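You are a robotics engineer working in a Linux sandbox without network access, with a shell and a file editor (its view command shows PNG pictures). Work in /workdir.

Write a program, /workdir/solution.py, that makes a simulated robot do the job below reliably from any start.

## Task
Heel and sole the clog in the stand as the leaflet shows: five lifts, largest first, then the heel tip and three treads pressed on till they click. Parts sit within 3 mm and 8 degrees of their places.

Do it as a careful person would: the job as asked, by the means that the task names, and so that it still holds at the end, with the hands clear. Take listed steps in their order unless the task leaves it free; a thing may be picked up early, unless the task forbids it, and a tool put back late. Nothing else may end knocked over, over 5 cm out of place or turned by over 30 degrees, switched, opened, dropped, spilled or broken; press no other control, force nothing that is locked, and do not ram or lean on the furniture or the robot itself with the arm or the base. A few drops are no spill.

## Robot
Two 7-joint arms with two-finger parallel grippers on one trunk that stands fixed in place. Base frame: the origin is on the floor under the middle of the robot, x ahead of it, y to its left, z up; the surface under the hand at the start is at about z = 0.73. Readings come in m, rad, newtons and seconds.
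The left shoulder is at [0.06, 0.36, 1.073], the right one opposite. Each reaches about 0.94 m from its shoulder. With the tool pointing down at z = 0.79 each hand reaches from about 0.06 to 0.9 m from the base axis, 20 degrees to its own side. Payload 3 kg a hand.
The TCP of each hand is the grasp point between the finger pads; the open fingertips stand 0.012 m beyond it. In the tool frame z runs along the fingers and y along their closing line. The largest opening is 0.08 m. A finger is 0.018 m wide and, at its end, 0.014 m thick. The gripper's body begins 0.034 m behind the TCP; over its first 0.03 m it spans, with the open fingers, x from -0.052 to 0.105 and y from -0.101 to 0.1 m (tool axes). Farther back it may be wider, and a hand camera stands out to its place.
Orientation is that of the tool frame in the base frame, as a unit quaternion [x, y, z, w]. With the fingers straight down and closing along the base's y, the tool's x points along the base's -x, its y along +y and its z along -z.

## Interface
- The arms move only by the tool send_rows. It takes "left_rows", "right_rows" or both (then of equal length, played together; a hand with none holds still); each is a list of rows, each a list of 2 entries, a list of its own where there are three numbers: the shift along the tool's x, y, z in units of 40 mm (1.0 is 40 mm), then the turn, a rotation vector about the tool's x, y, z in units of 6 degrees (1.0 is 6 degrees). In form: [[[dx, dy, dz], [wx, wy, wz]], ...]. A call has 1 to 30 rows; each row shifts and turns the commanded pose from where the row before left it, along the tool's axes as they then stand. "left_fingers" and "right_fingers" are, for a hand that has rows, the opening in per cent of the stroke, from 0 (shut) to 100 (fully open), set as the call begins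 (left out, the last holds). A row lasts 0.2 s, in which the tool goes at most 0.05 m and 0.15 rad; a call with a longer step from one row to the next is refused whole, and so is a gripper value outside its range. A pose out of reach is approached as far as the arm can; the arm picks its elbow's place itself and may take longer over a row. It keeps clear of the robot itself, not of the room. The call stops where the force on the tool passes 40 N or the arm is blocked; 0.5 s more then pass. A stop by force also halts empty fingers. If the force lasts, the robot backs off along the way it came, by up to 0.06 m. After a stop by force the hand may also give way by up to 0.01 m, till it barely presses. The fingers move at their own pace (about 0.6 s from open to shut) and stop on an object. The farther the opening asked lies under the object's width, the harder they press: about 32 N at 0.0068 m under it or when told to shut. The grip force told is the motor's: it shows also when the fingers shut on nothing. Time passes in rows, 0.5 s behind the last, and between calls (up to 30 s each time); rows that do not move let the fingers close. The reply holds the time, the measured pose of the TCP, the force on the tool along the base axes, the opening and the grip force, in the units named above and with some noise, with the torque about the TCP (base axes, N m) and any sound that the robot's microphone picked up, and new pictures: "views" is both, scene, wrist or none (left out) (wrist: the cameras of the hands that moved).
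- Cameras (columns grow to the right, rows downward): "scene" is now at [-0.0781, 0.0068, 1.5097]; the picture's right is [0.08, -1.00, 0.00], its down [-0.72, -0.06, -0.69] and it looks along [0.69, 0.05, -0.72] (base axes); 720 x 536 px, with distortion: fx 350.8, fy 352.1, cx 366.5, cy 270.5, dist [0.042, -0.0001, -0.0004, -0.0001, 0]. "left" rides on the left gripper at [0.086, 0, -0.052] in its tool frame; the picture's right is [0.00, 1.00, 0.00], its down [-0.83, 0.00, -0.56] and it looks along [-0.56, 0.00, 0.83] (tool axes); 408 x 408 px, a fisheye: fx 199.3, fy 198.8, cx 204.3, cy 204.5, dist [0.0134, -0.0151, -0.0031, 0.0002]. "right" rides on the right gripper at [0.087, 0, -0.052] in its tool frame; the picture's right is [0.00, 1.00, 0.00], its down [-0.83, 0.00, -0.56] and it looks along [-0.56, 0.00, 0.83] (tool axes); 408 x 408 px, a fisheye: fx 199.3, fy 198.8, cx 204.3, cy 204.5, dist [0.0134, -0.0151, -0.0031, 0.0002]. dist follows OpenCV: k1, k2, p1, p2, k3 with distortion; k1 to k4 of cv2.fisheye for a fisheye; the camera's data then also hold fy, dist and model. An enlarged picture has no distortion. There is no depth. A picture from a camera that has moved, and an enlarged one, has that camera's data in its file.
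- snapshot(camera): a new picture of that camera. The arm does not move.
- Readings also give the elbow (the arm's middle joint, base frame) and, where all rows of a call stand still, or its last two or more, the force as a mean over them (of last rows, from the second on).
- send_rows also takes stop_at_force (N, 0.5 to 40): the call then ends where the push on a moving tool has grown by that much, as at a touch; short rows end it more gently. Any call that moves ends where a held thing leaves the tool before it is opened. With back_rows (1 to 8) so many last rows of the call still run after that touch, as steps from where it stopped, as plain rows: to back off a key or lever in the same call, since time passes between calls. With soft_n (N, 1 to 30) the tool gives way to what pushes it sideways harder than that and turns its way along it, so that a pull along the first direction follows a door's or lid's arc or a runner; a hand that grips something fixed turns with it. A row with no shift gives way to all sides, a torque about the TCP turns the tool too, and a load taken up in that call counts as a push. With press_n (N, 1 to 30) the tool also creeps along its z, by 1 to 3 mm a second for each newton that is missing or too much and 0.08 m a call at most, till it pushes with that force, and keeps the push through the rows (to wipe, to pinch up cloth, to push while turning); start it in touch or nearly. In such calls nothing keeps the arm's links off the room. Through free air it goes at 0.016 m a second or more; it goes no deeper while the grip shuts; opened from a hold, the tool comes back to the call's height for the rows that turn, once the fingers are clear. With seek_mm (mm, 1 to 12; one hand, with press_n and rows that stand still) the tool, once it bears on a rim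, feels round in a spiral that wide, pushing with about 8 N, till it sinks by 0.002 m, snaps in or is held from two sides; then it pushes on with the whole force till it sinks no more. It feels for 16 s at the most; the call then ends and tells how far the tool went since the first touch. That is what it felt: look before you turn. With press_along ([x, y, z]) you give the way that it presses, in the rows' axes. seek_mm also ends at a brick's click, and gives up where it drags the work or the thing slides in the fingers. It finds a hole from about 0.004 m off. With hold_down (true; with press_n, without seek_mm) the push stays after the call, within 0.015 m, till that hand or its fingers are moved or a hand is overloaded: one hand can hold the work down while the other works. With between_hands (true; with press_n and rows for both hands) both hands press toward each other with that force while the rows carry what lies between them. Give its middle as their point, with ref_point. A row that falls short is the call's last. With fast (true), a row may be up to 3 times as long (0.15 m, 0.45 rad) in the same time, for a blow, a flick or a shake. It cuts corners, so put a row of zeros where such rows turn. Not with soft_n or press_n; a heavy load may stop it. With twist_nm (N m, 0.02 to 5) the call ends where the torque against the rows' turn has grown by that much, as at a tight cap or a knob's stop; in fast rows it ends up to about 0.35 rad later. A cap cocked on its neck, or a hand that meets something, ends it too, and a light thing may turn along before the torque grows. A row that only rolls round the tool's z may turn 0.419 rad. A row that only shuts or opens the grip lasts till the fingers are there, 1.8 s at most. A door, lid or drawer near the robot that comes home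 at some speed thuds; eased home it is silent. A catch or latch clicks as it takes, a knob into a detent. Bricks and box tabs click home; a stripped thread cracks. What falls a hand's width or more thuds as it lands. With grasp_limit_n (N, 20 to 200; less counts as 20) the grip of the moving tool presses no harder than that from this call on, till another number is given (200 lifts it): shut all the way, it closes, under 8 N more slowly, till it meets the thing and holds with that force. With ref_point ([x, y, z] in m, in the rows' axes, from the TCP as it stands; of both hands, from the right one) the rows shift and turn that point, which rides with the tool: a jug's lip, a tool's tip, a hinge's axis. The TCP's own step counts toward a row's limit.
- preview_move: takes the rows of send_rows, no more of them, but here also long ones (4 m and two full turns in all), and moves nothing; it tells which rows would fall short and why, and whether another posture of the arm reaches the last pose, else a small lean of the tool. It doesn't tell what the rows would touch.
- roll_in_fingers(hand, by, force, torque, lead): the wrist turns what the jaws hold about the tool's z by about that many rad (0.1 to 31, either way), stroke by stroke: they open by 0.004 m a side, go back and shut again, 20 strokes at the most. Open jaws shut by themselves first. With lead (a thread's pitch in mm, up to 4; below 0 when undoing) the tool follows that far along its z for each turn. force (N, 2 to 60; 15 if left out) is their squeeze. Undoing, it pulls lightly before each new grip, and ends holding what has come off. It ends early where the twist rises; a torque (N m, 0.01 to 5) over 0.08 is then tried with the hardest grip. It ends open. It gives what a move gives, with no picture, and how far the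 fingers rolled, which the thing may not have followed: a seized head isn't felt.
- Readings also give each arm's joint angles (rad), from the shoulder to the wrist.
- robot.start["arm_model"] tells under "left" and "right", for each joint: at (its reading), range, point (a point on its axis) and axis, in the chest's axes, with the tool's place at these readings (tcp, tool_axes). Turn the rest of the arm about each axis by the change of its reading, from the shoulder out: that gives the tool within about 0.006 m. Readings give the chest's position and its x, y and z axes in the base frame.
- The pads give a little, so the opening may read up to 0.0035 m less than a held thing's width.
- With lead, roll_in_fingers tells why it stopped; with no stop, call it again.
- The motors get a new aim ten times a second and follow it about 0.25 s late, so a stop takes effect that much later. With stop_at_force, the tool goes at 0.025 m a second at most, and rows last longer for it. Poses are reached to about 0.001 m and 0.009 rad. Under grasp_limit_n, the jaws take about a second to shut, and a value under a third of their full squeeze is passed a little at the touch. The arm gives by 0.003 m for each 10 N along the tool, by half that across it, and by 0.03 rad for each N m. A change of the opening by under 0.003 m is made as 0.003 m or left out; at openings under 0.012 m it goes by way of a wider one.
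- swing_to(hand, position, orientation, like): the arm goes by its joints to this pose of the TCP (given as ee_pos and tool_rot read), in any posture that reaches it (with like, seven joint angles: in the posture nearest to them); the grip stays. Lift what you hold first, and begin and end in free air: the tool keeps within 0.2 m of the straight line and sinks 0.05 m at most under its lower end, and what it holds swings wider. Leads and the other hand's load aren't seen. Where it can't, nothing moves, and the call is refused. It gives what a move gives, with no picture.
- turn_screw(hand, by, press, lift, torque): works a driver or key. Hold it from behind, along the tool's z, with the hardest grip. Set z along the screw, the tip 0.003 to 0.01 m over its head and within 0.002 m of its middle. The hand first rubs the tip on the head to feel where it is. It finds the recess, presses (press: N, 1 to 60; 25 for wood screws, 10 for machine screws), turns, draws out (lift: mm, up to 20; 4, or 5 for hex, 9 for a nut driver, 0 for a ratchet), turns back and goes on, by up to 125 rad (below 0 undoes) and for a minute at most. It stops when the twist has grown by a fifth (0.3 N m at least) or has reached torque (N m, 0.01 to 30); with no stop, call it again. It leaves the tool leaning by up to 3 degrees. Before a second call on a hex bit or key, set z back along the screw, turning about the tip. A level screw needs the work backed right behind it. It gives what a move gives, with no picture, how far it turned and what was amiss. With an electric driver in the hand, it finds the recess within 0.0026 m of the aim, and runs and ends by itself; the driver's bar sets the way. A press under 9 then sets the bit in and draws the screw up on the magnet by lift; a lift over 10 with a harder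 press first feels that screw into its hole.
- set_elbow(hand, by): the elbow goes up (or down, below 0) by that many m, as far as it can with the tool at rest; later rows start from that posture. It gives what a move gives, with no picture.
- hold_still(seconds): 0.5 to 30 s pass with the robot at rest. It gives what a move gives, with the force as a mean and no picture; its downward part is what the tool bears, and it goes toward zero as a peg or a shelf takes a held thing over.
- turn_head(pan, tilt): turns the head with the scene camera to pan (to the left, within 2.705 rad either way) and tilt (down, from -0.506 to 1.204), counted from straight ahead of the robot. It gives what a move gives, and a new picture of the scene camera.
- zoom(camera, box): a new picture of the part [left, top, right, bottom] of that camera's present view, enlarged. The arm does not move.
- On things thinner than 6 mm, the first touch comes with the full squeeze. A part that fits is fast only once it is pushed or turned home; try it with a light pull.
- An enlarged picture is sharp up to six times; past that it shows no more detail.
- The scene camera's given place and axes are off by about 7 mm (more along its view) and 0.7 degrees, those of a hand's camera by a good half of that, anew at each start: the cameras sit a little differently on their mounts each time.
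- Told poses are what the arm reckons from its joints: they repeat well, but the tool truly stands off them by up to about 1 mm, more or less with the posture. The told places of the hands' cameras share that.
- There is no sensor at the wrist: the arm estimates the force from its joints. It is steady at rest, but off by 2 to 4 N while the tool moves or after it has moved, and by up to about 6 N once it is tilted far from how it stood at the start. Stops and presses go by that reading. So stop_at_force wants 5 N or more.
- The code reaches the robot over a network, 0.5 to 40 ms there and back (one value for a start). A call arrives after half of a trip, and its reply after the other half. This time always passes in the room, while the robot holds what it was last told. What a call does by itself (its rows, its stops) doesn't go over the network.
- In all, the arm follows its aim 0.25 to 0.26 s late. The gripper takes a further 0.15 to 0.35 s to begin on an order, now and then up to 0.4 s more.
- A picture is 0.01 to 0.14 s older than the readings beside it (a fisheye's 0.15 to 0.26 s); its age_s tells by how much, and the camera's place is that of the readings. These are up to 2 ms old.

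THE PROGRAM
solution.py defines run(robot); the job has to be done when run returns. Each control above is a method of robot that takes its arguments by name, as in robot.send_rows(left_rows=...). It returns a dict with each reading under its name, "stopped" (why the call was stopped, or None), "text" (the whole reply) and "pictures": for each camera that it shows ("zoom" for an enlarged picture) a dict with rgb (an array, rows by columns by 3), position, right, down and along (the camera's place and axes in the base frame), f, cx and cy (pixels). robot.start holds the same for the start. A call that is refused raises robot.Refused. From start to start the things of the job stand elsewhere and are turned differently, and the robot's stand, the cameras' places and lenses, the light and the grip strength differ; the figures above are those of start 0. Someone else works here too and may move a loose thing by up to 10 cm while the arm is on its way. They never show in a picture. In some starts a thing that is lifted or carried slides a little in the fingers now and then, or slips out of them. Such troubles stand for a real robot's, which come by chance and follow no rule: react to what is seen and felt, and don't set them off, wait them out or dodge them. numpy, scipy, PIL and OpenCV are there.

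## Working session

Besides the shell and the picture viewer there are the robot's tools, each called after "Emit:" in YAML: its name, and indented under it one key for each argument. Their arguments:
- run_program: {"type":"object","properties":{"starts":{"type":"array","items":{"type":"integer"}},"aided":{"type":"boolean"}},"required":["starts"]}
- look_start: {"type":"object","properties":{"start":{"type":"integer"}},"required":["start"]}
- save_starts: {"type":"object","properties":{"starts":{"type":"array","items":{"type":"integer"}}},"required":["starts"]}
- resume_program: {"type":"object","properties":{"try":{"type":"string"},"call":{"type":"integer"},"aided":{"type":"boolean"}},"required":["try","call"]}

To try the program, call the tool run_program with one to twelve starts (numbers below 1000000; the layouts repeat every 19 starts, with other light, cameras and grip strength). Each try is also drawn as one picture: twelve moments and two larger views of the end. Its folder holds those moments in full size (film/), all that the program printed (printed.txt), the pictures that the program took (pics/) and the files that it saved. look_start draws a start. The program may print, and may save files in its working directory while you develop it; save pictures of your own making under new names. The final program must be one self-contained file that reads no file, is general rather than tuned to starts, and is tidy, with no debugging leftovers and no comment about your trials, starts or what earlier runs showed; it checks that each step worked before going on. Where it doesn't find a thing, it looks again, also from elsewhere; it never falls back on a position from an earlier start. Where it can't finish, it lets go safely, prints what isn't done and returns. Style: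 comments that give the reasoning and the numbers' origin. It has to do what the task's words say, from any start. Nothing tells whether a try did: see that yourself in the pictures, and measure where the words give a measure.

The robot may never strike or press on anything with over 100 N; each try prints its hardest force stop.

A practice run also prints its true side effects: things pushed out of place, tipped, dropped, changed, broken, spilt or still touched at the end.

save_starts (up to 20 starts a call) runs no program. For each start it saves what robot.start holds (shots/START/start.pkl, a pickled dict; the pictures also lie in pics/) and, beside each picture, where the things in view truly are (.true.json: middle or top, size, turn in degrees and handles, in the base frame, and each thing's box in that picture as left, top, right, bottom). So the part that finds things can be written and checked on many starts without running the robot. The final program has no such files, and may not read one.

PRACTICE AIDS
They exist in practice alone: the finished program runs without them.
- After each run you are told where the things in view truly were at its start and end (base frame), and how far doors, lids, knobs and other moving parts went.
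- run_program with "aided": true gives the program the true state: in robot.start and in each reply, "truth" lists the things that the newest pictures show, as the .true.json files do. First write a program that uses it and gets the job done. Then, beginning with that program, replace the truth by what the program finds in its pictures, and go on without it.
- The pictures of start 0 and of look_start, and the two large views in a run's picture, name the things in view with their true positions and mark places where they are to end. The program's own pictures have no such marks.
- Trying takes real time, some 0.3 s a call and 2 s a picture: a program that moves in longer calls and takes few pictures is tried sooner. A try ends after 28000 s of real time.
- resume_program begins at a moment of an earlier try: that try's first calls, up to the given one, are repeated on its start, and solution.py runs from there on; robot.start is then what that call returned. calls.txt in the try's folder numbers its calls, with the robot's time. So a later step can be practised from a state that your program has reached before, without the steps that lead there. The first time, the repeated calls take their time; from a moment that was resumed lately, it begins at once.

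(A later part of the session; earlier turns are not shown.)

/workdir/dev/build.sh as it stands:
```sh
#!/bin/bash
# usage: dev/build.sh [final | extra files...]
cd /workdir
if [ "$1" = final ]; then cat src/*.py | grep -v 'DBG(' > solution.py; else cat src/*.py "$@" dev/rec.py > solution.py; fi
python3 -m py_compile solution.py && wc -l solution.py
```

```bash
cd /workdir && dev/build.sh final && sed -n 1,430p solution.py
```

```text
2006 solution.py
"""Heel and sole a clog: five lifts over the two heel pins, then heel tip and treads pressed home.

Lengths are in mm and angles in degrees; metres appear only in the calls to the robot.

The holes clear the pins by 0.4 mm, while a hand camera is mounted several mm off. So each hand
camera is first calibrated against its own finger pads and the clog. Every thing is then located
by fitting the contour of its measured shape to the edges in a picture, and a held part and its
place on the clog are measured by the same camera just before they are joined.
"""
import copy
import functools
import itertools

import cv2
import numpy as np
from numpy.lib.stride_tricks import sliding_window_view
from scipy.linalg import eigvalsh
from scipy.optimize import linear_sum_assignment
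from scipy.spatial import ConvexHull
from scipy.spatial.transform import Rotation

UP = np.array([0.0, 0.0, 1.0])
inverse = np.linalg.inv


class Trouble(Exception):
    """A step did not work."""


class NotFound(Trouble):
    """A thing did not turn up in any search, so there is no use in trying again."""


# ---------------------------------------------------------------------------------------------
# Poses (4 x 4 matrices) and convex solids
# ---------------------------------------------------------------------------------------------

def pose(x=0.0, y=0.0, z=0.0, about_x=0.0, about_y=0.0, yaw=0.0):
    """A shift and a turn; the three angles are a rotation vector."""
    matrix = np.eye(4)
    matrix[:3, :3] = cv2.Rodrigues(np.radians([about_x, about_y, yaw], dtype=float))[0]
    matrix[:3, 3] = x, y, z
    return matrix


def difference(start, end):
    """The six numbers for which start @ pose(*numbers) is end."""
    step = inverse(start) @ end
    return np.r_[step[:3, 3], Rotation.from_matrix(step[:3, :3]).as_rotvec(degrees=True)]


def apart(first, second):
    """Distance and angle between two poses."""
    step = difference(first, second)
    return np.linalg.norm(step[:3]), np.linalg.norm(step[3:])


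def apply(matrix, points):
    return np.asarray(points, float) @ matrix[:3, :3].T + matrix[:3, 3]


def unit(vectors):
    return vectors / (np.linalg.norm(vectors, axis=-1, keepdims=True) + 1e-12)


def wrap(angle):
    return (angle + 180.0) % 360.0 - 180.0


def yaw_of(matrix):
    """Heading of a pose, taken from its y axis, which a leaning hand keeps level."""
    forward = np.cross(matrix[:3, 1], UP) * np.sign(matrix[2, 2])
    return np.degrees(np.arctan2(forward[1], forward[0]))


def tilt_of(matrix):
    return np.degrees(np.arccos(min(1.0, abs(matrix[2, 2]))))


def is_steep(matrix):
    """Whether a part stands on its edge, or a grip holds it that way. Other grips lean by 50 at most."""
    return tilt_of(matrix) > 52


def at_height(matrix, z):
    return pose(z=z - matrix[2, 3]) @ matrix


def hand_down(x, y, z, yaw, lean=0.0):
    """A tool pose with the fingers down and the camera toward yaw; lean lifts the camera."""
    return pose(x, y, z, yaw=yaw) @ pose(about_x=180) @ pose(about_y=lean)


def box(xs, ys, zs):
    return np.array(list(itertools.product(xs, ys, zs)), float)


class Solid:
    """The convex hull of some points."""

    def __init__(self, corners):
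        hull = ConvexHull(corners)
        self.corners = hull.points[hull.vertices]
        self.planes = np.unique(hull.equations.round(4), axis=0)

    def hides(self, eye, points, margin):
        """Which points lie in or behind the solid, grown by margin, as seen from eye."""
        at_eye = self.planes[:, :3] @ eye + self.planes[:, 3] - margin
        at_end = points @ self.planes[:, :3].T + self.planes[:, 3] - margin
        fall = at_eye - at_end
        crossing = at_eye / np.where(abs(fall) < 1e-9, 1e-9, fall)
        enter = np.where(fall > -1e-9, crossing, 0.0).max(axis=1)
        leave = np.where(fall > -1e-9, 1.0, crossing).min(axis=1)
        return np.maximum(enter, 0.0) < np.minimum(leave, 1.0)

    def top(self, where, places):
        """Height of the solid, set at where, over some places (x, y); 0 beside it."""
        planes = self.planes @ inverse(where)
        rising = np.where(abs(planes[:, 2]) < 1e-4, 1e-4, planes[:, 2])
        heights = -(places @ planes[:, :2].T + planes[:, 3]) / rising
        top = heights[:, rising > 0].min(axis=1)
        return np.where(top >= heights[:, rising < 0].max(axis=1), top, 0.0)


def hidden(eye, points, blockers):
    """Which points are hidden from eye by any of the blockers: (solid, its pose, margin)."""
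    result = np.zeros(len(points), bool)
    for solid, where, margin in blockers:
        back = inverse(where)
        result |= solid.hides(apply(back, eye), apply(back, points), margin)
    return result


# ---------------------------------------------------------------------------------------------
# The kit and the hand, as measured in enlarged pictures. A shape's contour(eye) gives points
# and tangents, in the shape's own frame, along which an eye sees edges.
# ---------------------------------------------------------------------------------------------

TABLE_Z = 730.0                     # given, roughly; the height of the clog then corrects it
MAT_THICK = 6.0
THICK = 10.0                        # of every part
SEAT_Z, SOLE_Z = 40.0, 90.0         # heel seat and forepart over the mat
PIN_TOP, STUD_TOP = 96.0, 95.0
PINS_X = (-96.0, -78.0)             # the clog's x runs from its middle toward the toe
HEEL_X = -89.0                      # centre of the round back of every lift
STUDS = ((28.0, 13.0), (62.0, 17.0), (96.0, 8.0))       # x and half spacing of each pair
RIB_HALF, RIB_FOOT = 1.7, 9.1       # half the width of a tread's ribs, and where they begin
HOLE_RADIUS, PIN_RADIUS, PIN_END_RADIUS = 2.87, 2.46, 1.29

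FINGER_TIP = 12.0                   # given: the fingertips stand this far beyond the TCP
PALM = 34.0                         # given: the gripper's body begins this far behind it
STROKE = 80.0


def circle(centre, radius, degrees):
    """Points and tangents of a level arc."""
    out = np.c_[np.cos(np.radians(degrees)), np.sin(np.radians(degrees)), np.zeros(len(degrees))]
    return np.asarray(centre) + radius * out, np.cross(UP, out)


def segment(start, end, count):
    start, end = np.asarray(start, float), np.asarray(end, float)
    return np.linspace(start, end, count), np.tile(unit(end - start), (count, 1))


def join(pieces):
    return tuple(np.concatenate(column) for column in zip(*pieces))


def rounded_outline(arcs, spacing=1.6):
    """Points and tangents round a chain of arcs (x, y, radius, from, to) joined by straights."""
    curves = []
    for x, y, radius, start, end in arcs:
        count = max(2, int(np.radians(end - start) * radius / spacing) + 1)
        curves.append(circle((x, y, 0), radius, np.linspace(start, end, count)))
    pieces = []
    for curve, following in zip(curves, curves[1:] + curves[:1]):
        start, end = curve[0][-1], following[0][0]
        points, tangents = segment(start, end, int(np.linalg.norm(end - start) / spacing) + 1)
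        pieces += [curve, (points[1:-1], tangents[1:-1])]
    return join(pieces)


def grazing_normal(points, tangents, eye):
    """The outward surface normal at which the line of sight just grazes an edge."""
    normal = unit(np.cross(tangents, eye - points))
    return normal * np.sign(np.sum(normal * np.cross(tangents, UP), axis=1))[:, None]


class Part:
    """A flat part. Its frame lies on its underside, with x toward the toe once it is mounted."""

    def __init__(self, name, arcs, height, bevel, seat, grips, soft, sockets, ribs=()):
        self.name, self.height, self.bevel, self.soft = name, height, bevel, soft
        self.is_lift = name.endswith("lift")    # its sockets go right through, and have play
        self.sockets = sockets                  # x and y of each
        self.ribs = ribs                        # x and half length of the ribs on its top
        self.seat = seat                        # its pose on the clog
        self.grips = grips                      # (x of the TCP, yaw of the hand) for mounting it
        self.rim, self.tangents = rounded_outline(arcs)
        self.outward = np.cross(self.tangents, UP)
        self.middle = (self.rim.min(axis=0) + self.rim.max(axis=0)) / 2
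        moments = cv2.moments(self.rim[:, :2].astype(np.float32))
        self.centroid = np.array([moments["m10"] / moments["m00"], 0.0, 0.0])
        self.radius = np.linalg.norm(self.rim, axis=1).max()
        self.plane_z = height
        self.squash = np.eye(4)
        self.solid = Solid(np.r_[self.rim[::2], self.rim[::2] + height * UP])

    def squeezed(self, along, by):
        """The part as it is when the jaws shorten it along some direction."""
        part, shrink = copy.copy(self), np.eye(4)
        shrink[:3, :3] -= np.outer(along, along) * by / np.ptp(self.rim @ along)
        part.squash = pose(*self.middle) @ shrink @ pose(*-self.middle)
        return part

    def facing(self, eye):
        return np.sum((eye - self.rim) * self.outward, axis=1) > 0

    def silhouette(self, eye, margin=0.0):
        """It runs along the far end of the sides that face the eye, and the near end of the others."""
        core = self.rim - self.bevel * self.outward
        core[:, 2] = np.where(self.facing(eye) != (eye[2] < 0), self.bevel, self.height - self.bevel)
        return core + (self.bevel + margin) * grazing_normal(core, self.tangents, eye)

    def contour(self, eye, enlarged=False):
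        below, facing = eye[2] < 0, self.facing(eye)
        pieces = [(self.silhouette(eye), self.tangents)]
        # Upright edges show where the sides turn away from the eye.
        for index in np.flatnonzero(facing != np.roll(facing, 1)):
            sight = unit((eye - self.rim[index]) * [1, 1, 0])
            side = np.cross(sight, UP)
            side *= np.sign(side @ self.outward[index])
            foot = self.rim[np.argmax(self.rim @ side)] if abs(side @ self.outward[index]) > 0.9 \
                else self.rim[index]
            slant = np.linalg.norm((eye - foot)[:2]) / np.linalg.norm(eye - foot)
            if slant > 0.4:
                pieces.append(segment(foot + 2.5 * UP, foot + (self.height - 2.5) * UP, 4))
        for x, y in self.sockets if below or self.is_lift else ():
            pieces.append(circle((x, y, 0 if below else self.height), HOLE_RADIUS, np.arange(0, 360, 30)))
        for (x, half), side in itertools.product(self.ribs if enlarged and not below else (), (-1, 1)):
            edge = x + side * RIB_HALF
            # Seen at a slant, the near flank of a rib is a dark line with two edges.
            flank = side * unit(eye - [edge, 0, THICK])[0] > 0.55
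            for z in (THICK, RIB_FOOT) if flank else (THICK,):
                pieces.append(segment((edge, 3 - half, z), (edge, half - 3, z), 9 if flank else 4))
            pieces.append(segment((x - 0.7, side * half, THICK - 0.2), (x + 0.7, side * half, THICK - 0.2), 2))
        points, tangents = join(pieces)
        return apply(self.squash, points), tangents


def heel_part(name, layer):
    """Lifts and tip are D-shaped, share their flat front and lose 2 mm of radius per layer."""
    radius, front, bevel = 28.95 - 2 * layer, 25.9, 0.6
    arcs = [(0, 0, radius, 90, 270), (front - bevel, bevel - radius, bevel, 270, 360),
            (front - bevel, radius - bevel, bevel, 0, 90)]
    # Across, the 18 mm pads just lie on the straight sides; lengthwise they take both ends.
    grips = [(8.0, 0), (8.0, 180), ((front - radius) / 2, 90), ((front - radius) / 2, 270)]
    seat = pose(HEEL_X, 0, SEAT_Z + layer * THICK)
    return Part(name, arcs, 9.95, bevel, seat, grips, soft=layer == 5, sockets=[(x - HEEL_X, 0) for x in PINS_X])


def tread(name, studs, rear_width, front_width, yaws, soft=True):
    """Treads are trapezoids, 30 mm long, with round corners and their sockets half way along."""
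    corner = 3.0
    slope = np.arctan2(rear_width - front_width, 60.0)
    inner_x = 15.0 - corner
    middle = (rear_width + front_width) / 4 - corner / np.cos(slope)
    rear, front, angle = middle + inner_x * np.tan(slope), middle - inner_x * np.tan(slope), np.degrees(slope)
    arcs = [(inner_x, front, corner, 0, 90 - angle), (-inner_x, rear, corner, 90 - angle, 180),
            (-inner_x, -rear, corner, 180, 270 + angle), (inner_x, -front, corner, 270 + angle, 360)]
    ribs = [(at, (rear_width + front_width) / 4 - at * np.tan(slope) - 4) for at in np.linspace(-10, 10, 4)]
    x, y = studs
    return Part(name, arcs, 9.5, 0.85, pose(x, 0, SOLE_Z), [(0.0, yaw) for yaw in yaws], soft, [(0, -y), (0, y)], ribs)


HEEL_PARTS = [heel_part(name, layer) for layer, name in enumerate(
    ["largest lift", "large lift", "medium lift", "small lift", "smallest lift", "heel tip"])]
# The leaflet puts the treads on in one step. The two that taper strongly are held by their
# parallel ends, so they go first, while there is still room for a finger between them.
TREADS = [tread("toe plate", STUDS[2], 49.9, 28.0, (90, 270), soft=False),
          tread("ball tread", STUDS[0], 46.0, 58.1, (90, 270)),
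          tread("front tread", STUDS[1], 58.0, 52.0, (0, 180))]
PARTS = HEEL_PARTS + TREADS
TURN_OVER = pose(z=THICK, about_x=180)  # leaves a part's outline where it was


class Clog:
    """The clog as it lies in its stand. Its frame is on the mat, under its middle."""

    # x, half width and height of the upturned face; a 2 mm chamfer runs along its sides.
    STATIONS = np.array([
        (-120, 6.7, 40), (-112.3, 18.8, 40), (-102, 26, 40), (-88, 29.1, 40), (-61, 28.1, 40),
        (-45.2, 27.1, 45.8), (-27.2, 28.1, 61.7), (-3, 33.4, 86.1), (11.8, 36.1, 90),
        (44.3, 39, 90), (74.1, 36.3, 90), (97.7, 28.2, 90), (112, 18, 90), (120, 6.1, 90)], float)
    plane_z = (SEAT_Z + SOLE_Z) / 2
    radius = 125.0

    def __init__(self):
        corners = np.r_[self.STATIONS * [1, -1, 1], self.STATIONS[::-1]]
        pieces = []
        for start, end in zip(corners, np.roll(corners, -1, axis=0)):
            count = max(3, int(np.linalg.norm(end - start) / 3.5))
            points, tangents = segment(start, end, count + 2)
            pieces.append((points[1:-1], tangents[1:-1]))
        self.rim, self.tangents = join(pieces)
        self.shoulder = self.rim + 2.0 * (np.sign(self.rim) * [0, 1, 0] - UP)
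        self.outward = unit(np.cross(self.tangents, UP))
        self.posts = [(x, 0.0, SEAT_Z, PIN_TOP) for x in PINS_X]
        self.posts += [(x, side * y, SOLE_Z, STUD_TOP) for x, y in STUDS for side in (-1, 1)]
        self.pins = [Solid(box((x - 2.5, x + 2.5), (y - 2.5, y + 2.5), (foot, top))) for x, y, foot, top in self.posts]
        self.body = [self.slab(self.STATIONS[first:last]) for first, last in ((0, 5), (4, 7), (6, 9), (8, 14))]
        # The stand: foot plate, heel rest with its stops, toe rest with its stops; then the strap.
        self.stand = [Solid(box(xs, (-half, half), zs)) for xs, half, zs in (
            ((-135, 135), 45, (0, 10)), ((-122, -73), 35, (0, 35)), ((-128, -121), 15, (0, 38)),
            ((84, 120), 36, (0, 68)), ((84, 93), 39, (0, 76)), ((120, 127), 15, (0, 88)), ((14, 76), 42, (30, 74)))]

    @staticmethod
    def slab(stations):
        top = np.r_[stations, stations * [1, -1, 1]]
        return Solid(np.r_[top, top - 18 * UP])

    def contour(self, eye, enlarged=False):
        # The sides that face the eye end among straps and stops, so only the others are used.
        far = np.sum(unit(eye - self.rim) * self.outward, axis=1) < 0.03
        normal = grazing_normal(self.rim, self.tangents, eye)
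        outer = np.sum((self.shoulder - self.rim) * normal, axis=1) > 0
        pieces = [(np.where(outer[:, None], self.shoulder, self.rim)[far], self.tangents[far])]
        for x, y, foot, top in self.posts:
            pieces.append(circle((x, y, top), PIN_END_RADIUS, np.arange(0, 360, 45)))
            side = PIN_RADIUS * unit(np.cross(eye - [x, y, 0], UP))
            count = 14 if foot == SEAT_Z else 2
            for flank in (side, -side):
                pieces.append(segment(flank + [x, y, foot + 1], flank + [x, y, top - 2.5], count))
        points, tangents = join(pieces)
        seen = ~hidden(eye, points, [(solid, np.eye(4), -0.7) for solid in self.body[2:]])
        return points[seen], tangents[seen]


class FinishedClog:
    """The sample that stands on the mat: the same clog, right way up."""

    plane_z, radius = 55.0, 125.0

    def __init__(self, clog):
        def footbed(face):
            x, y, z = face.T
            return np.c_[x, y + 2 * np.sign(y), SOLE_Z + THICK - z + np.interp(x, (-55, -10, 110), (15.7, 22, 24))]

        off_strap = abs(clog.rim[:, 0] - 45) > 33
        self.rim, self.tangents = footbed(clog.rim[off_strap]), clog.tangents[off_strap] * [1, 1, -1]
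        arch = np.array([(42, 0), (42, 45), (30, 72), (14, 83), (0, 86)])     # the strap, at its rear
        self.body = [Solid([(x, side * y, z * share) for x, share in ((13, 1), (77, 0.82))
                            for y, z in arch for side in (-1, 1)])]
        for stations in (clog.STATIONS[:7], clog.STATIONS[6:9], clog.STATIONS[10:]):
            top = footbed(np.r_[stations, stations * [1, -1, 1]])
            self.body.append(Solid(np.r_[top, top * [1, 1, 0]]))

    def contour(self, eye, enlarged=False):
        far = np.sum(unit(eye - self.rim) * np.cross(self.tangents, UP), axis=1) < 0.2
        far &= ~hidden(eye, self.rim, [(self.body[0], np.eye(4), -3)])
        return self.rim[far], self.tangents[far]


class Mat:
    """The work mat. Its frame is in the middle of its top, with x across it."""

    half = np.array([130.0, 360.0])

    def __init__(self):
        corners = np.array([(1, -1, 0), (1, 1, 0), (-1, 1, 0), (-1, -1, 0)]) * np.r_[self.half, 0]
        self.rim, self.tangents = join([segment(start, end, int(np.linalg.norm(end - start) / 8))
                                        for start, end in zip(corners, np.roll(corners, -1, axis=0))])

    def contour(self, eye, enlarged=False):
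        facing = np.sum((eye - self.rim) * np.cross(self.tangents, UP), axis=1) > 0
        return self.rim - MAT_THICK * np.outer(facing, UP), self.tangents

    def beyond(self, where, points):
        """How far points lie outside the mat; below 0 on it."""
        return (abs(apply(inverse(where), points)[:, :2]) - self.half).max(axis=1)


CLOG, MAT = Clog(), Mat()
SAMPLE = FinishedClog(CLOG)


def pad_edges(opening):
    """Straight edges of the black pads and their white backing, in the tool frame."""
    edges = [((7, 1.5, 11.42), (7, 7.5, 11.42)), ((-9, 1.5, -5.12), (-9, 6.5, -5.12)),
             ((9, 9.4, 8), (9, 9.4, -4)), ((9, 14.35, 8), (9, 14.35, -4)),
             ((7, 8.5, -5.12), (-7, 8.5, -5.12))]
    shift = np.array([0, opening / 2, 0])
    return join([segment((start + shift) * [1, side, 1], (end + shift) * [1, side, 1], 6)
                 for start, end in edges for side in (-1, 1)])


PAD = Solid(box((-9, 9), (0, 14.5), (-5.5, FINGER_TIP)))
FINGER = Solid(np.r_[box((-9, 9), (8, 16), (-5,)), box((-11, 11), (14, 27), (-22, -PALM))])
HAND_BODY = Solid(box((-20, 20), (-101, 101), (-PALM, -100)))


def filled(xs, ys, zs, spacing):
    """Points all through a box."""
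    return box(*(np.linspace(*ends, int(abs(ends[1] - ends[0]) / step) + 2) for ends, step in zip((xs, ys, zs), spacing)))


FINGER_POINTS = np.r_[filled((-9, 9), (0, 14.5), (FINGER_TIP, -5), (3, 3, 10)),
                      filled((-11, 11), (5, 27), (-14, -PALM), (4, 4, 12))]
HAND_POINTS = np.r_[filled((-19, 19), (-101, 101), (-PALM, -50), (7, 7, 25)),       # the gripper's body
                    filled((-26, 26), (-103, 103), (-75, -130), (14, 9, 30)),       # widening to the wrist
                    filled((-53, -28), (-17, 17), (-44, -84), (7, 7, 25)),          # a box on its back
                    filled((72, 108), (-14, 14), (-48, -80), (7, 7, 25)),           # the camera
                    filled((28, 72), (-8, 8), (-68, -90), (7, 9, 25)),              # and its bracket
                    filled((-48, 48), (-48, 48), (-105, -260), (16, 16, 50))]       # the wrist


def hand_blockers(tool, opening):
    """What hides things from the hand's own camera."""
    jaws = [tool @ pose(yaw=yaw) @ pose(y=opening / 2) for yaw in (0, 180)]
    return [(solid, jaw, 0.8) for jaw in jaws for solid in (PAD, FINGER)] + [(HAND_BODY, tool, 1.0)]


# ---------------------------------------------------------------------------------------------
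# Pictures, and fitting shapes to them
# ---------------------------------------------------------------------------------------------

HELD = (3, 3, 3, 3, 3, 6)           # how far a held part may be off a guess: x, y, z and three turns
REACHES = (3.0, 2.0, 1.2, 0.8)      # how far from a contour edges are sought, in each step of a fit
```

```bash
cd /workdir && sed -n 430,800p solution.py
```

```text
def camera_pose(picture):
    matrix = np.eye(4)
    axes = np.array([picture["right"], picture["down"], picture["along"]], float).T
    matrix[:3, :3] = Rotation.from_matrix(axes).as_matrix()
    matrix[:3, 3] = 1000 * np.asarray(picture["position"], float)
    return matrix


def project(lens, camera, points):
    """Pixels of points, for a pinhole, radially distorting or fisheye lens."""
    local = apply(inverse(camera), points)
    sideways = np.hypot(local[:, 0], local[:, 1]) + 1e-9
    if lens.get("model") == "fisheye":
        angle = np.minimum(np.arctan2(sideways, local[:, 2]), 1.5)
        radius = angle * np.polyval(np.r_[lens["dist"][::-1], 1], angle ** 2)
    else:
        radius = np.minimum(sideways / np.maximum(local[:, 2], 1e-3), 5.0)
        if lens.get("model") == "radial":
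            radius = radius * (1 + lens["dist"][0] * radius ** 2)
    focal = [lens["f"], lens.get("fy", lens["f"])]
    return local[:, :2] * (radius / sideways)[:, None] * focal + [lens["cx"], lens["cy"]]


def sample(image, pixels):
    return cv2.remap(image, pixels.astype(np.float32), None, cv2.INTER_LINEAR,
                     borderMode=cv2.BORDER_REPLICATE)


def plane_grid(frame, xs, ys, z=0.0):
    """Points of a level grid in a frame, indexed [x, y]."""
    grid = np.stack(np.meshgrid(xs, ys, [z], indexing="ij"), axis=-1)[:, :, 0]
    return apply(frame, grid.reshape(-1, 3))


class View:
    """A picture and where it was taken from. A hand's view follows that hand's calibration."""

    def __init__(self, picture, arm=None):
        self.lens, self.arm, self.told = picture, arm, camera_pose(picture)
        self.enlarged = picture.get("model") not in ("fisheye", "radial")
        self.blockers = []
        if arm:
            # The camera's axes are told ten times finer than the tool's quaternion.
            self.tool = self.told @ inverse(arm.told_mount)
            self.tool[:3, 3] = arm.tool[:3, 3]
            self.opening = arm.opening
            self.blockers = hand_blockers(self.tool, arm.opening)
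        self.rgb = np.asarray(picture["rgb"], np.float32) / 255
        self.size = np.array(self.rgb.shape[1::-1])
        self.develop(self.rgb)

    def develop(self, rgb):
        self.lab = cv2.GaussianBlur(cv2.cvtColor(rgb, cv2.COLOR_RGB2Lab), (0, 0), 0.8)
        # Most of any picture is plain, so its median gradient is its grain.
        self.grain = max(0.15, np.median(np.linalg.norm(self.lab[2:] - self.lab[:-2], axis=2)) / 2)

    def brightened(self):
        """The view with its shadows lifted. Black parts then show in them, but edges are less true."""
        view = copy.copy(self)
        view.develop(np.minimum(1, self.rgb + 0.2 * (1 - np.exp(-self.rgb / 0.08))))
        return view

    @property
    def camera(self):
        return self.tool @ self.arm.mount if self.arm else self.told

    @property
    def eye(self):
        return self.camera[:3, 3]

    def project(self, points):
        return project(self.lens, self.camera, points)

    def scale(self, point):
        """Pixels per mm at a point."""
        sight = point - self.eye
        ends = self.project(np.array([point, point + unit(np.cross(self.camera[:3, 1], sight))]))
        return max(0.05, np.linalg.norm(ends[1] - ends[0]))

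    def sees(self, points, blockers=None):
        """Which points are in the picture and, if blockers are given, not hidden."""
        pixels = self.project(points)
        seen = np.all((pixels > 3) & (pixels < self.size - 4), axis=1)
        if self.lens.get("model") == "fisheye":             # its corners are black
            seen &= np.linalg.norm(pixels - self.size / 2, axis=1) < 0.51 * self.size[0]
        if blockers is not None:
            seen[seen] = ~hidden(self.eye, points[seen], self.blockers + list(blockers))
        return seen


class Edges:
    """The picture's edges next to a predicted contour: one search across each of its points."""

    def __init__(self, view, points, tangents, frame, reach):
        self.view, self.points = view, points
        placed = apply(frame, points)
        at = view.project(placed)
        along = unit(view.project(placed + 0.1 * tangents @ frame[:3, :3].T) - at)
        self.normals = along[:, ::-1] * [1, -1]
        self.scale = view.scale(placed.mean(axis=0))
        span = max(3, int(round(reach * self.scale)))
        steps = np.arange(-span - 1, span + 2)
        lines = at[:, None] + steps[:, None] * self.normals[:, None]
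        profile = np.mean([sample(view.lab, lines + aside * along[:, None]) for aside in (-1, 0, 1)], axis=0)
        slope = np.linalg.norm(profile[:, 2:] - profile[:, :-2], axis=2) / 2
        before, here, after = slope[:, :-2], slope[:, 1:-1], slope[:, 2:]
        merit = here * ((here > before) & (here >= after)) * np.exp(-(steps[2:-2] / span) ** 2)
        best = (np.arange(len(points)), merit.argmax(axis=1))
        bend = np.minimum(before[best] - 2 * here[best] + after[best], -1e-6)
        offset = steps[2:-2][best[1]] + np.clip((before[best] - after[best]) / (2 * bend), -0.5, 0.5)
        self.found = at + offset[:, None] * self.normals
        self.weights = np.clip(merit[best] / view.grain / 3 - 0.5, 0, 1)
        # The shapes are known to about 0.15 mm, an edge is found to about 0.4 px.
        self.sigma = np.hypot(0.15 * self.scale, 0.4)
        self.tolerance = max(1.5, span / 3 / self.sigma)

    def misses(self, frame, camera):
        """How far the contour lies from the edges, in standard deviations."""
        at = project(self.view.lens, camera, apply(frame, self.points))
        return np.sum((at - self.found) * self.normals, axis=1) / self.sigma

    def hits(self, frame):
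        """How well each point of the contour lies on an edge, 0 to 1."""
        return self.weights / (1 + (self.misses(frame, self.view.camera) / 2) ** 4)


def contour_edges(view, shape, where, reach, blockers):
    """Edges for the visible contour of a shape, or None if next to nothing of it shows."""
    points, tangents = shape.contour(apply(inverse(where), view.eye), view.scale(where[:3, 3]) > 3)
    seen = view.sees(apply(where, points), blockers)
    return Edges(view, points[seen], tangents[seen], where, reach) if seen.sum() >= 15 else None


def adjust(misses, matches, sigmas, drift):
    """One robust Gauss-Newton step. The unknowns have already drifted from their prior values."""
    weights = np.concatenate([edges.weights for edges in matches])
    tolerance = np.concatenate([np.full(len(edges.weights), edges.tolerance) for edges in matches])
    start = misses(np.zeros(len(sigmas)))
    jacobian = np.array([(misses(step) - start) / 0.01 for step in 0.01 * np.eye(len(sigmas))]).T
    stiffness = 1 / np.square(sigmas)
    step = np.zeros(len(sigmas))
    for _ in range(8):
        # Neighbouring points err alike, so each counts as a third of a measurement.
        trust = weights / 3 / (1 + ((start + jacobian @ step) / tolerance) ** 2)
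        step = -np.linalg.solve(jacobian.T @ (jacobian * trust[:, None]) + np.diag(stiffness),
                                jacobian.T @ (trust * start) + stiffness * drift)
    return step


def score_of(fitted):
    return fitted[1]


def agreement(matches, where):
    """The share of the visible contour that lies on an edge of the picture."""
    return float(np.mean(np.concatenate([edges.hits(where) for edges in matches])))


def agreement_all_round(matches, where):
    """Half of this goes by the direction that agrees least, for two parallel lines are no part."""
    least = [eigvalsh(edges.normals.T @ (edges.normals * edges.hits(where)[:, None]),
                      edges.normals.T @ edges.normals + 0.01 * np.eye(2))[0] for edges in matches]
    return (agreement(matches, where) + float(np.mean(least))) / 2


def fit(shape, guess, views, sigmas, blockers=(), reaches=REACHES, judge=agreement):
    """Refine a pose against the views. Returns the pose and its agreement, 0 to 1."""
    where = guess
    for reach in reaches:
        matches = [edges for view in views if (edges := contour_edges(view, shape, where, reach, blockers))]
        if not matches:
            return guess, 0.0

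        def misses(step):
            moved = where @ pose(*step)
            return np.concatenate([edges.misses(moved, edges.view.camera) for edges in matches])

        where = where @ pose(*adjust(misses, matches, sigmas, difference(guess, where)))
    return where, judge(matches, where)


def contrast(part, where, views, blockers):
    """The share of a part's border whose colour outside differs from that of the part's face."""
    differs = []
    for view in views:
        eye = apply(inverse(where), view.eye)
        level = np.clip(0.5 + unit(eye)[2], 0, 1)           # seen edge on, its side stands in for the face
        inside = apply(where, part.rim - 2.5 * part.outward + level * part.height * UP)
        outside = apply(where, part.silhouette(eye, 2.5))
        seen = view.sees(inside, blockers) & view.sees(outside, blockers)
        if seen.sum() >= 15:
            # Lightness counts half, as shadows change it.
            inner, outer = (sample(view.lab, view.project(points[seen])[None])[0] * [0.5, 1, 1]
                            for points in (inside, outside))
            step = np.minimum(*(np.linalg.norm(outer - face, axis=1) for face in (inner, np.median(inner, axis=0))))
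            differs.append(np.clip(step / 2.5 - 1, 0, 1))   # 2.5 is a difference that is just seen
    return float(np.mean(np.concatenate(differs))) if differs else 0.0


def sockets_show(part, where, view):
    """Whether the upturned face of a part has its sockets. They are under half as light as the face."""
    height = THICK if where[2, 2] > 0 else 0
    shades = []
    for x, y in part.sockets:
        rings = [circle((x, y - np.copysign(aside, y), height), 1.8, np.arange(0, 360, 30))[0] for aside in (0, 6.5)]
        shades.append([np.median(sample(view.lab, view.project(apply(where, ring))[None])[0, :, 0]) for ring in rings])
    return all(socket < 0.75 * face for socket, face in shades)


def fit_part(part, guess, views, sigmas, blockers, reaches=REACHES):
    """Like fit, for a part that may not be there at all, or not that way up."""
    close, steep = views[0].enlarged, is_steep(guess)
    where, score = fit(part, guess, views, sigmas, blockers, reaches, agreement_all_round if close or steep else agreement)
    if not close:                               # from afar, the grain of wood can pass for a contour
        score *= contrast(part, where, views, blockers)
    elif not (part.is_lift or steep) and sockets_show(part, where, views[0]) != (where[2, 2] < 0):
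        score /= 2
    # The rest of an outline that is partly hidden may be the mat's edge or a clog's.
    top = apply(where, part.rim + (part.height if where[2, 2] > 0 else 0) * UP)
    veiled = np.mean([hidden(view.eye, top, blockers) for view in views])
    return where, score * (1 - 0.7 * veiled)


DIRECTIONS = 18


def edge_maps(view, frame, half, step, z, blockers):
    """For each direction, how well an edge runs that way on a plane seen in the view."""
    axis = np.arange(-half, half + 1) * step
    points = plane_grid(frame, axis, axis, z)
    shape = (len(axis), len(axis))
    shrink = max(1.0, step * view.scale(frame[:3, 3]))
    source = view.lab if shrink < 1.5 else cv2.GaussianBlur(view.lab, (0, 0), 0.45 * shrink)
    flat = sample(source, view.project(points).reshape(*shape, 2))
    dx, dy = (cv2.Sobel(flat, -1, *order, scale=1 / 8) for order in ((0, 1), (1, 0)))
    xx, yy, xy = (dx * dx).sum(axis=2), (dy * dy).sum(axis=2), (dx * dy).sum(axis=2)
    unseen = ~view.sees(points, blockers).reshape(shape)
    floor = 1.0 + 2 * np.median(np.sqrt(xx + yy))
    maps = []
    for angle in np.arange(DIRECTIONS) * np.pi / DIRECTIONS:
        c, s = np.cos(angle), np.sin(angle)
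        along = np.sqrt(abs(c * c * xx + 2 * c * s * xy + s * s * yy))
        across = np.sqrt(abs(s * s * xx - 2 * c * s * xy + c * c * yy))
        response = np.clip((across - along) / (across + floor), 0, 1).astype(np.float32)
        response = cv2.dilate(response, np.ones((3, 3), np.uint8))
        response[unseen] = 0.3                  # what is hidden speaks neither for nor against
        maps.append((255 * response).astype(np.uint8))
    return np.array(maps)


def spins(*yaws):
    """Turns about z, for a range of angles."""
    return [pose(yaw=yaw) for yaw in range(*yaws)]


def search(views, shapes, frame, radius, turns, step, blockers=()):
    """Slide the shapes' contours over the plane of frame, within radius of its origin.

    Returns the best (score, shape, pose) of each shape and turn, best first."""
    shifts = int(np.ceil(radius / step))
    margin = int((max(shape.radius for shape in shapes) + 25) / step)
    plane_z = shapes[0].plane_z
    eyes = [apply(inverse(frame), view.eye) for view in views]
    windows = [sliding_window_view(edge_maps(view, frame, shifts + margin, step, plane_z, blockers),
                                   (2 * shifts + 1,) * 2, axis=(1, 2)) for view in views]

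    def on_plane(eye, points):
        return (eye + (points - eye) * ((eye[2] - plane_z) / (eye[2] - points[:, 2]))[:, None])[:, :2]

    def slide(shape, turn, eye, window):
        points, tangents = shape.contour(apply(inverse(turn), eye))
        flat = on_plane(eye, apply(turn, points))
        heading = on_plane(eye, apply(turn, points + 0.1 * tangents)) - flat
        direction = np.round(np.arctan2(heading[:, 1], heading[:, 0]) / np.pi * DIRECTIONS).astype(int)
        cells = np.clip(np.round(flat / step).astype(int) + margin, 0, 2 * margin)
        return window[direction % DIRECTIONS, cells[:, 0], cells[:, 1]].sum(axis=0, dtype=np.uint32) / 255 / len(points)

    results = []
    for shape, turn in itertools.product(shapes, turns):
        scores = sum(slide(shape, turn, eye, window) for eye, window in zip(eyes, windows)) / len(views)
        best = np.array(np.unravel_index(scores.argmax(), scores.shape))
        results.append((scores.max(), shape, frame @ pose(*(best - shifts) * step) @ turn))
    return sorted(results, key=lambda result: -result[0])


def fit_held(part, view, grip, widely=True):
    """How a part sits in the fingers now. Returns the tool's pose in its frame and the agreement."""
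    guess = view.tool @ inverse(grip)

    def between_pads(where):
        rim = apply(inverse(view.tool) @ where, part.rim + part.height / 2 * UP)
        sides = rim[abs(rim[:, 0]) < 9, 1]
        return np.array([sides.min(), sides.max()]) if len(sides) else np.zeros(2)

    def attempt(where, reaches):
        # Only its size in the picture tells how far off it is, so the squeeze must be right.
        for stage in (reaches, (1.2, 0.8), (0.8, 0.8)):
            # The pads give by 0.8 mm; what more the opening lacks, rubber has given.
            lack = np.clip(np.ptp(between_pads(where)) - view.opening - 0.8, 0, 3.5 * part.soft)
            along = unit((inverse(where) @ view.tool)[:3, 1] * [1, 1, 0])
            where, score = fit(part.squeezed(along, lack), where, [view], HELD, reaches=stage)
        score *= abs(between_pads(where) - np.array([-0.5, 0.5]) * view.opening).max() < 3
        # Of two fits that are about as good, the one nearer to how it sat before is the likelier.
        return score - np.dot(apart(guess, where), (0.006, 0.003)), where, score

    def starts():
        yield guess
        # It may have turned as the jaws shut, slid down, or swung about their closing line.
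        for swing, sunk in itertools.product((0, 8, -8, 16, -16, 26, -26, 38, -38) if widely else (), (0, 4)):
            frame = view.tool @ pose(z=6 + sunk, about_y=swing) @ pose(z=-6) @ inverse(grip)
            yield search([view], [part], frame, 14, spins(-48, 49, 3), 1.0)[0][2]

    fits = []
    for start in starts():
        # A wide search for edges can take a strong one nearby for a faint one that is right.
        fits += [attempt(start, reaches) for reaches in ((1.0, 0.8), (3.0, 2.0, 1.2))]
        _, where, score = max(fits, key=lambda result: result[0])
        if score > 0.85:
            break
    return inverse(where) @ view.tool, score


def calibrate(arm, views, clog, blockers):
    """Fit a hand camera's mount, and the clog with it, to views taken with open fingers.

    The pads tie the camera to the tool; the clog, seen from several sides, shows its tilt.
    Returns the clog's pose and its agreement."""
    sigmas = np.array([5, 5, 8, 0.7, 0.7, 0.7, 20, 20, 5, 0.15, 0.15, 5])
    guess = clog
    for reach in (8, 5, 3, 2, 1.2, 1.2):
        pads = [Edges(view, *pad_edges(view.opening), view.tool, min(reach, 1.5))
                for view in views if view.sees(apply(view.tool, pad_edges(view.opening)[0])).all()]
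        rims = [edges for view in views if (edges := contour_edges(view, CLOG, clog, reach, blockers))]
        if not rims:
            return guess, 0.0

        def misses(step):
            mount, moved = arm.mount @ pose(*step[:6]), clog @ pose(*step[6:])
            return np.concatenate([edges.misses(edges.view.tool, edges.view.tool @ mount) for edges in pads]
                                  + [edges.misses(moved, edges.view.tool @ mount) for edges in rims])

        step = adjust(misses, pads + rims, sigmas,
                      np.r_[difference(arm.told_mount, arm.mount), difference(guess, clog)])
        arm.mount, clog = arm.mount @ pose(*step[:6]), clog @ pose(*step[6:])
    return clog, agreement(rims, clog)


def find_pads(arm, views):
    """A first correction of a hand camera's mount: the shift that puts the pads on their edges."""
    points, tangents = pad_edges(views[0].opening)
    shifts = plane_grid(np.eye(4), *[np.arange(-12, 12.1, 0.75)] * 2)
    best = (-1.0, None)
    slopes = np.mean([np.square([cv2.Sobel(view.lab[:, :, 0], -1, *order) for order in ((1, 0), (0, 1))])
                      for view in views], axis=0) ** 0.25
    for depth in np.arange(-21, 21.1, 1.5):
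        offsets = (shifts + depth * UP) @ arm.told_mount[:3, :3].T
        at = project(views[0].lens, arm.told_mount, (points - offsets[:, None]).reshape(-1, 3))
        at = at.reshape(len(offsets), -1, 2)
        level = abs(tangents[:, 1])             # edges along y run level in the picture
        contrast = level * (sample(slopes[1], at) - sample(slopes[0], at) / 2) + (1 - level) * sample(slopes[0], at)
        scores = contrast.mean(axis=1)
        if scores.max() > best[0]:
            best = (scores.max(), offsets[scores.argmax()])
    arm.mount = pose(*best[1]) @ arm.told_mount


# ---------------------------------------------------------------------------------------------
# The arms
# ---------------------------------------------------------------------------------------------
```

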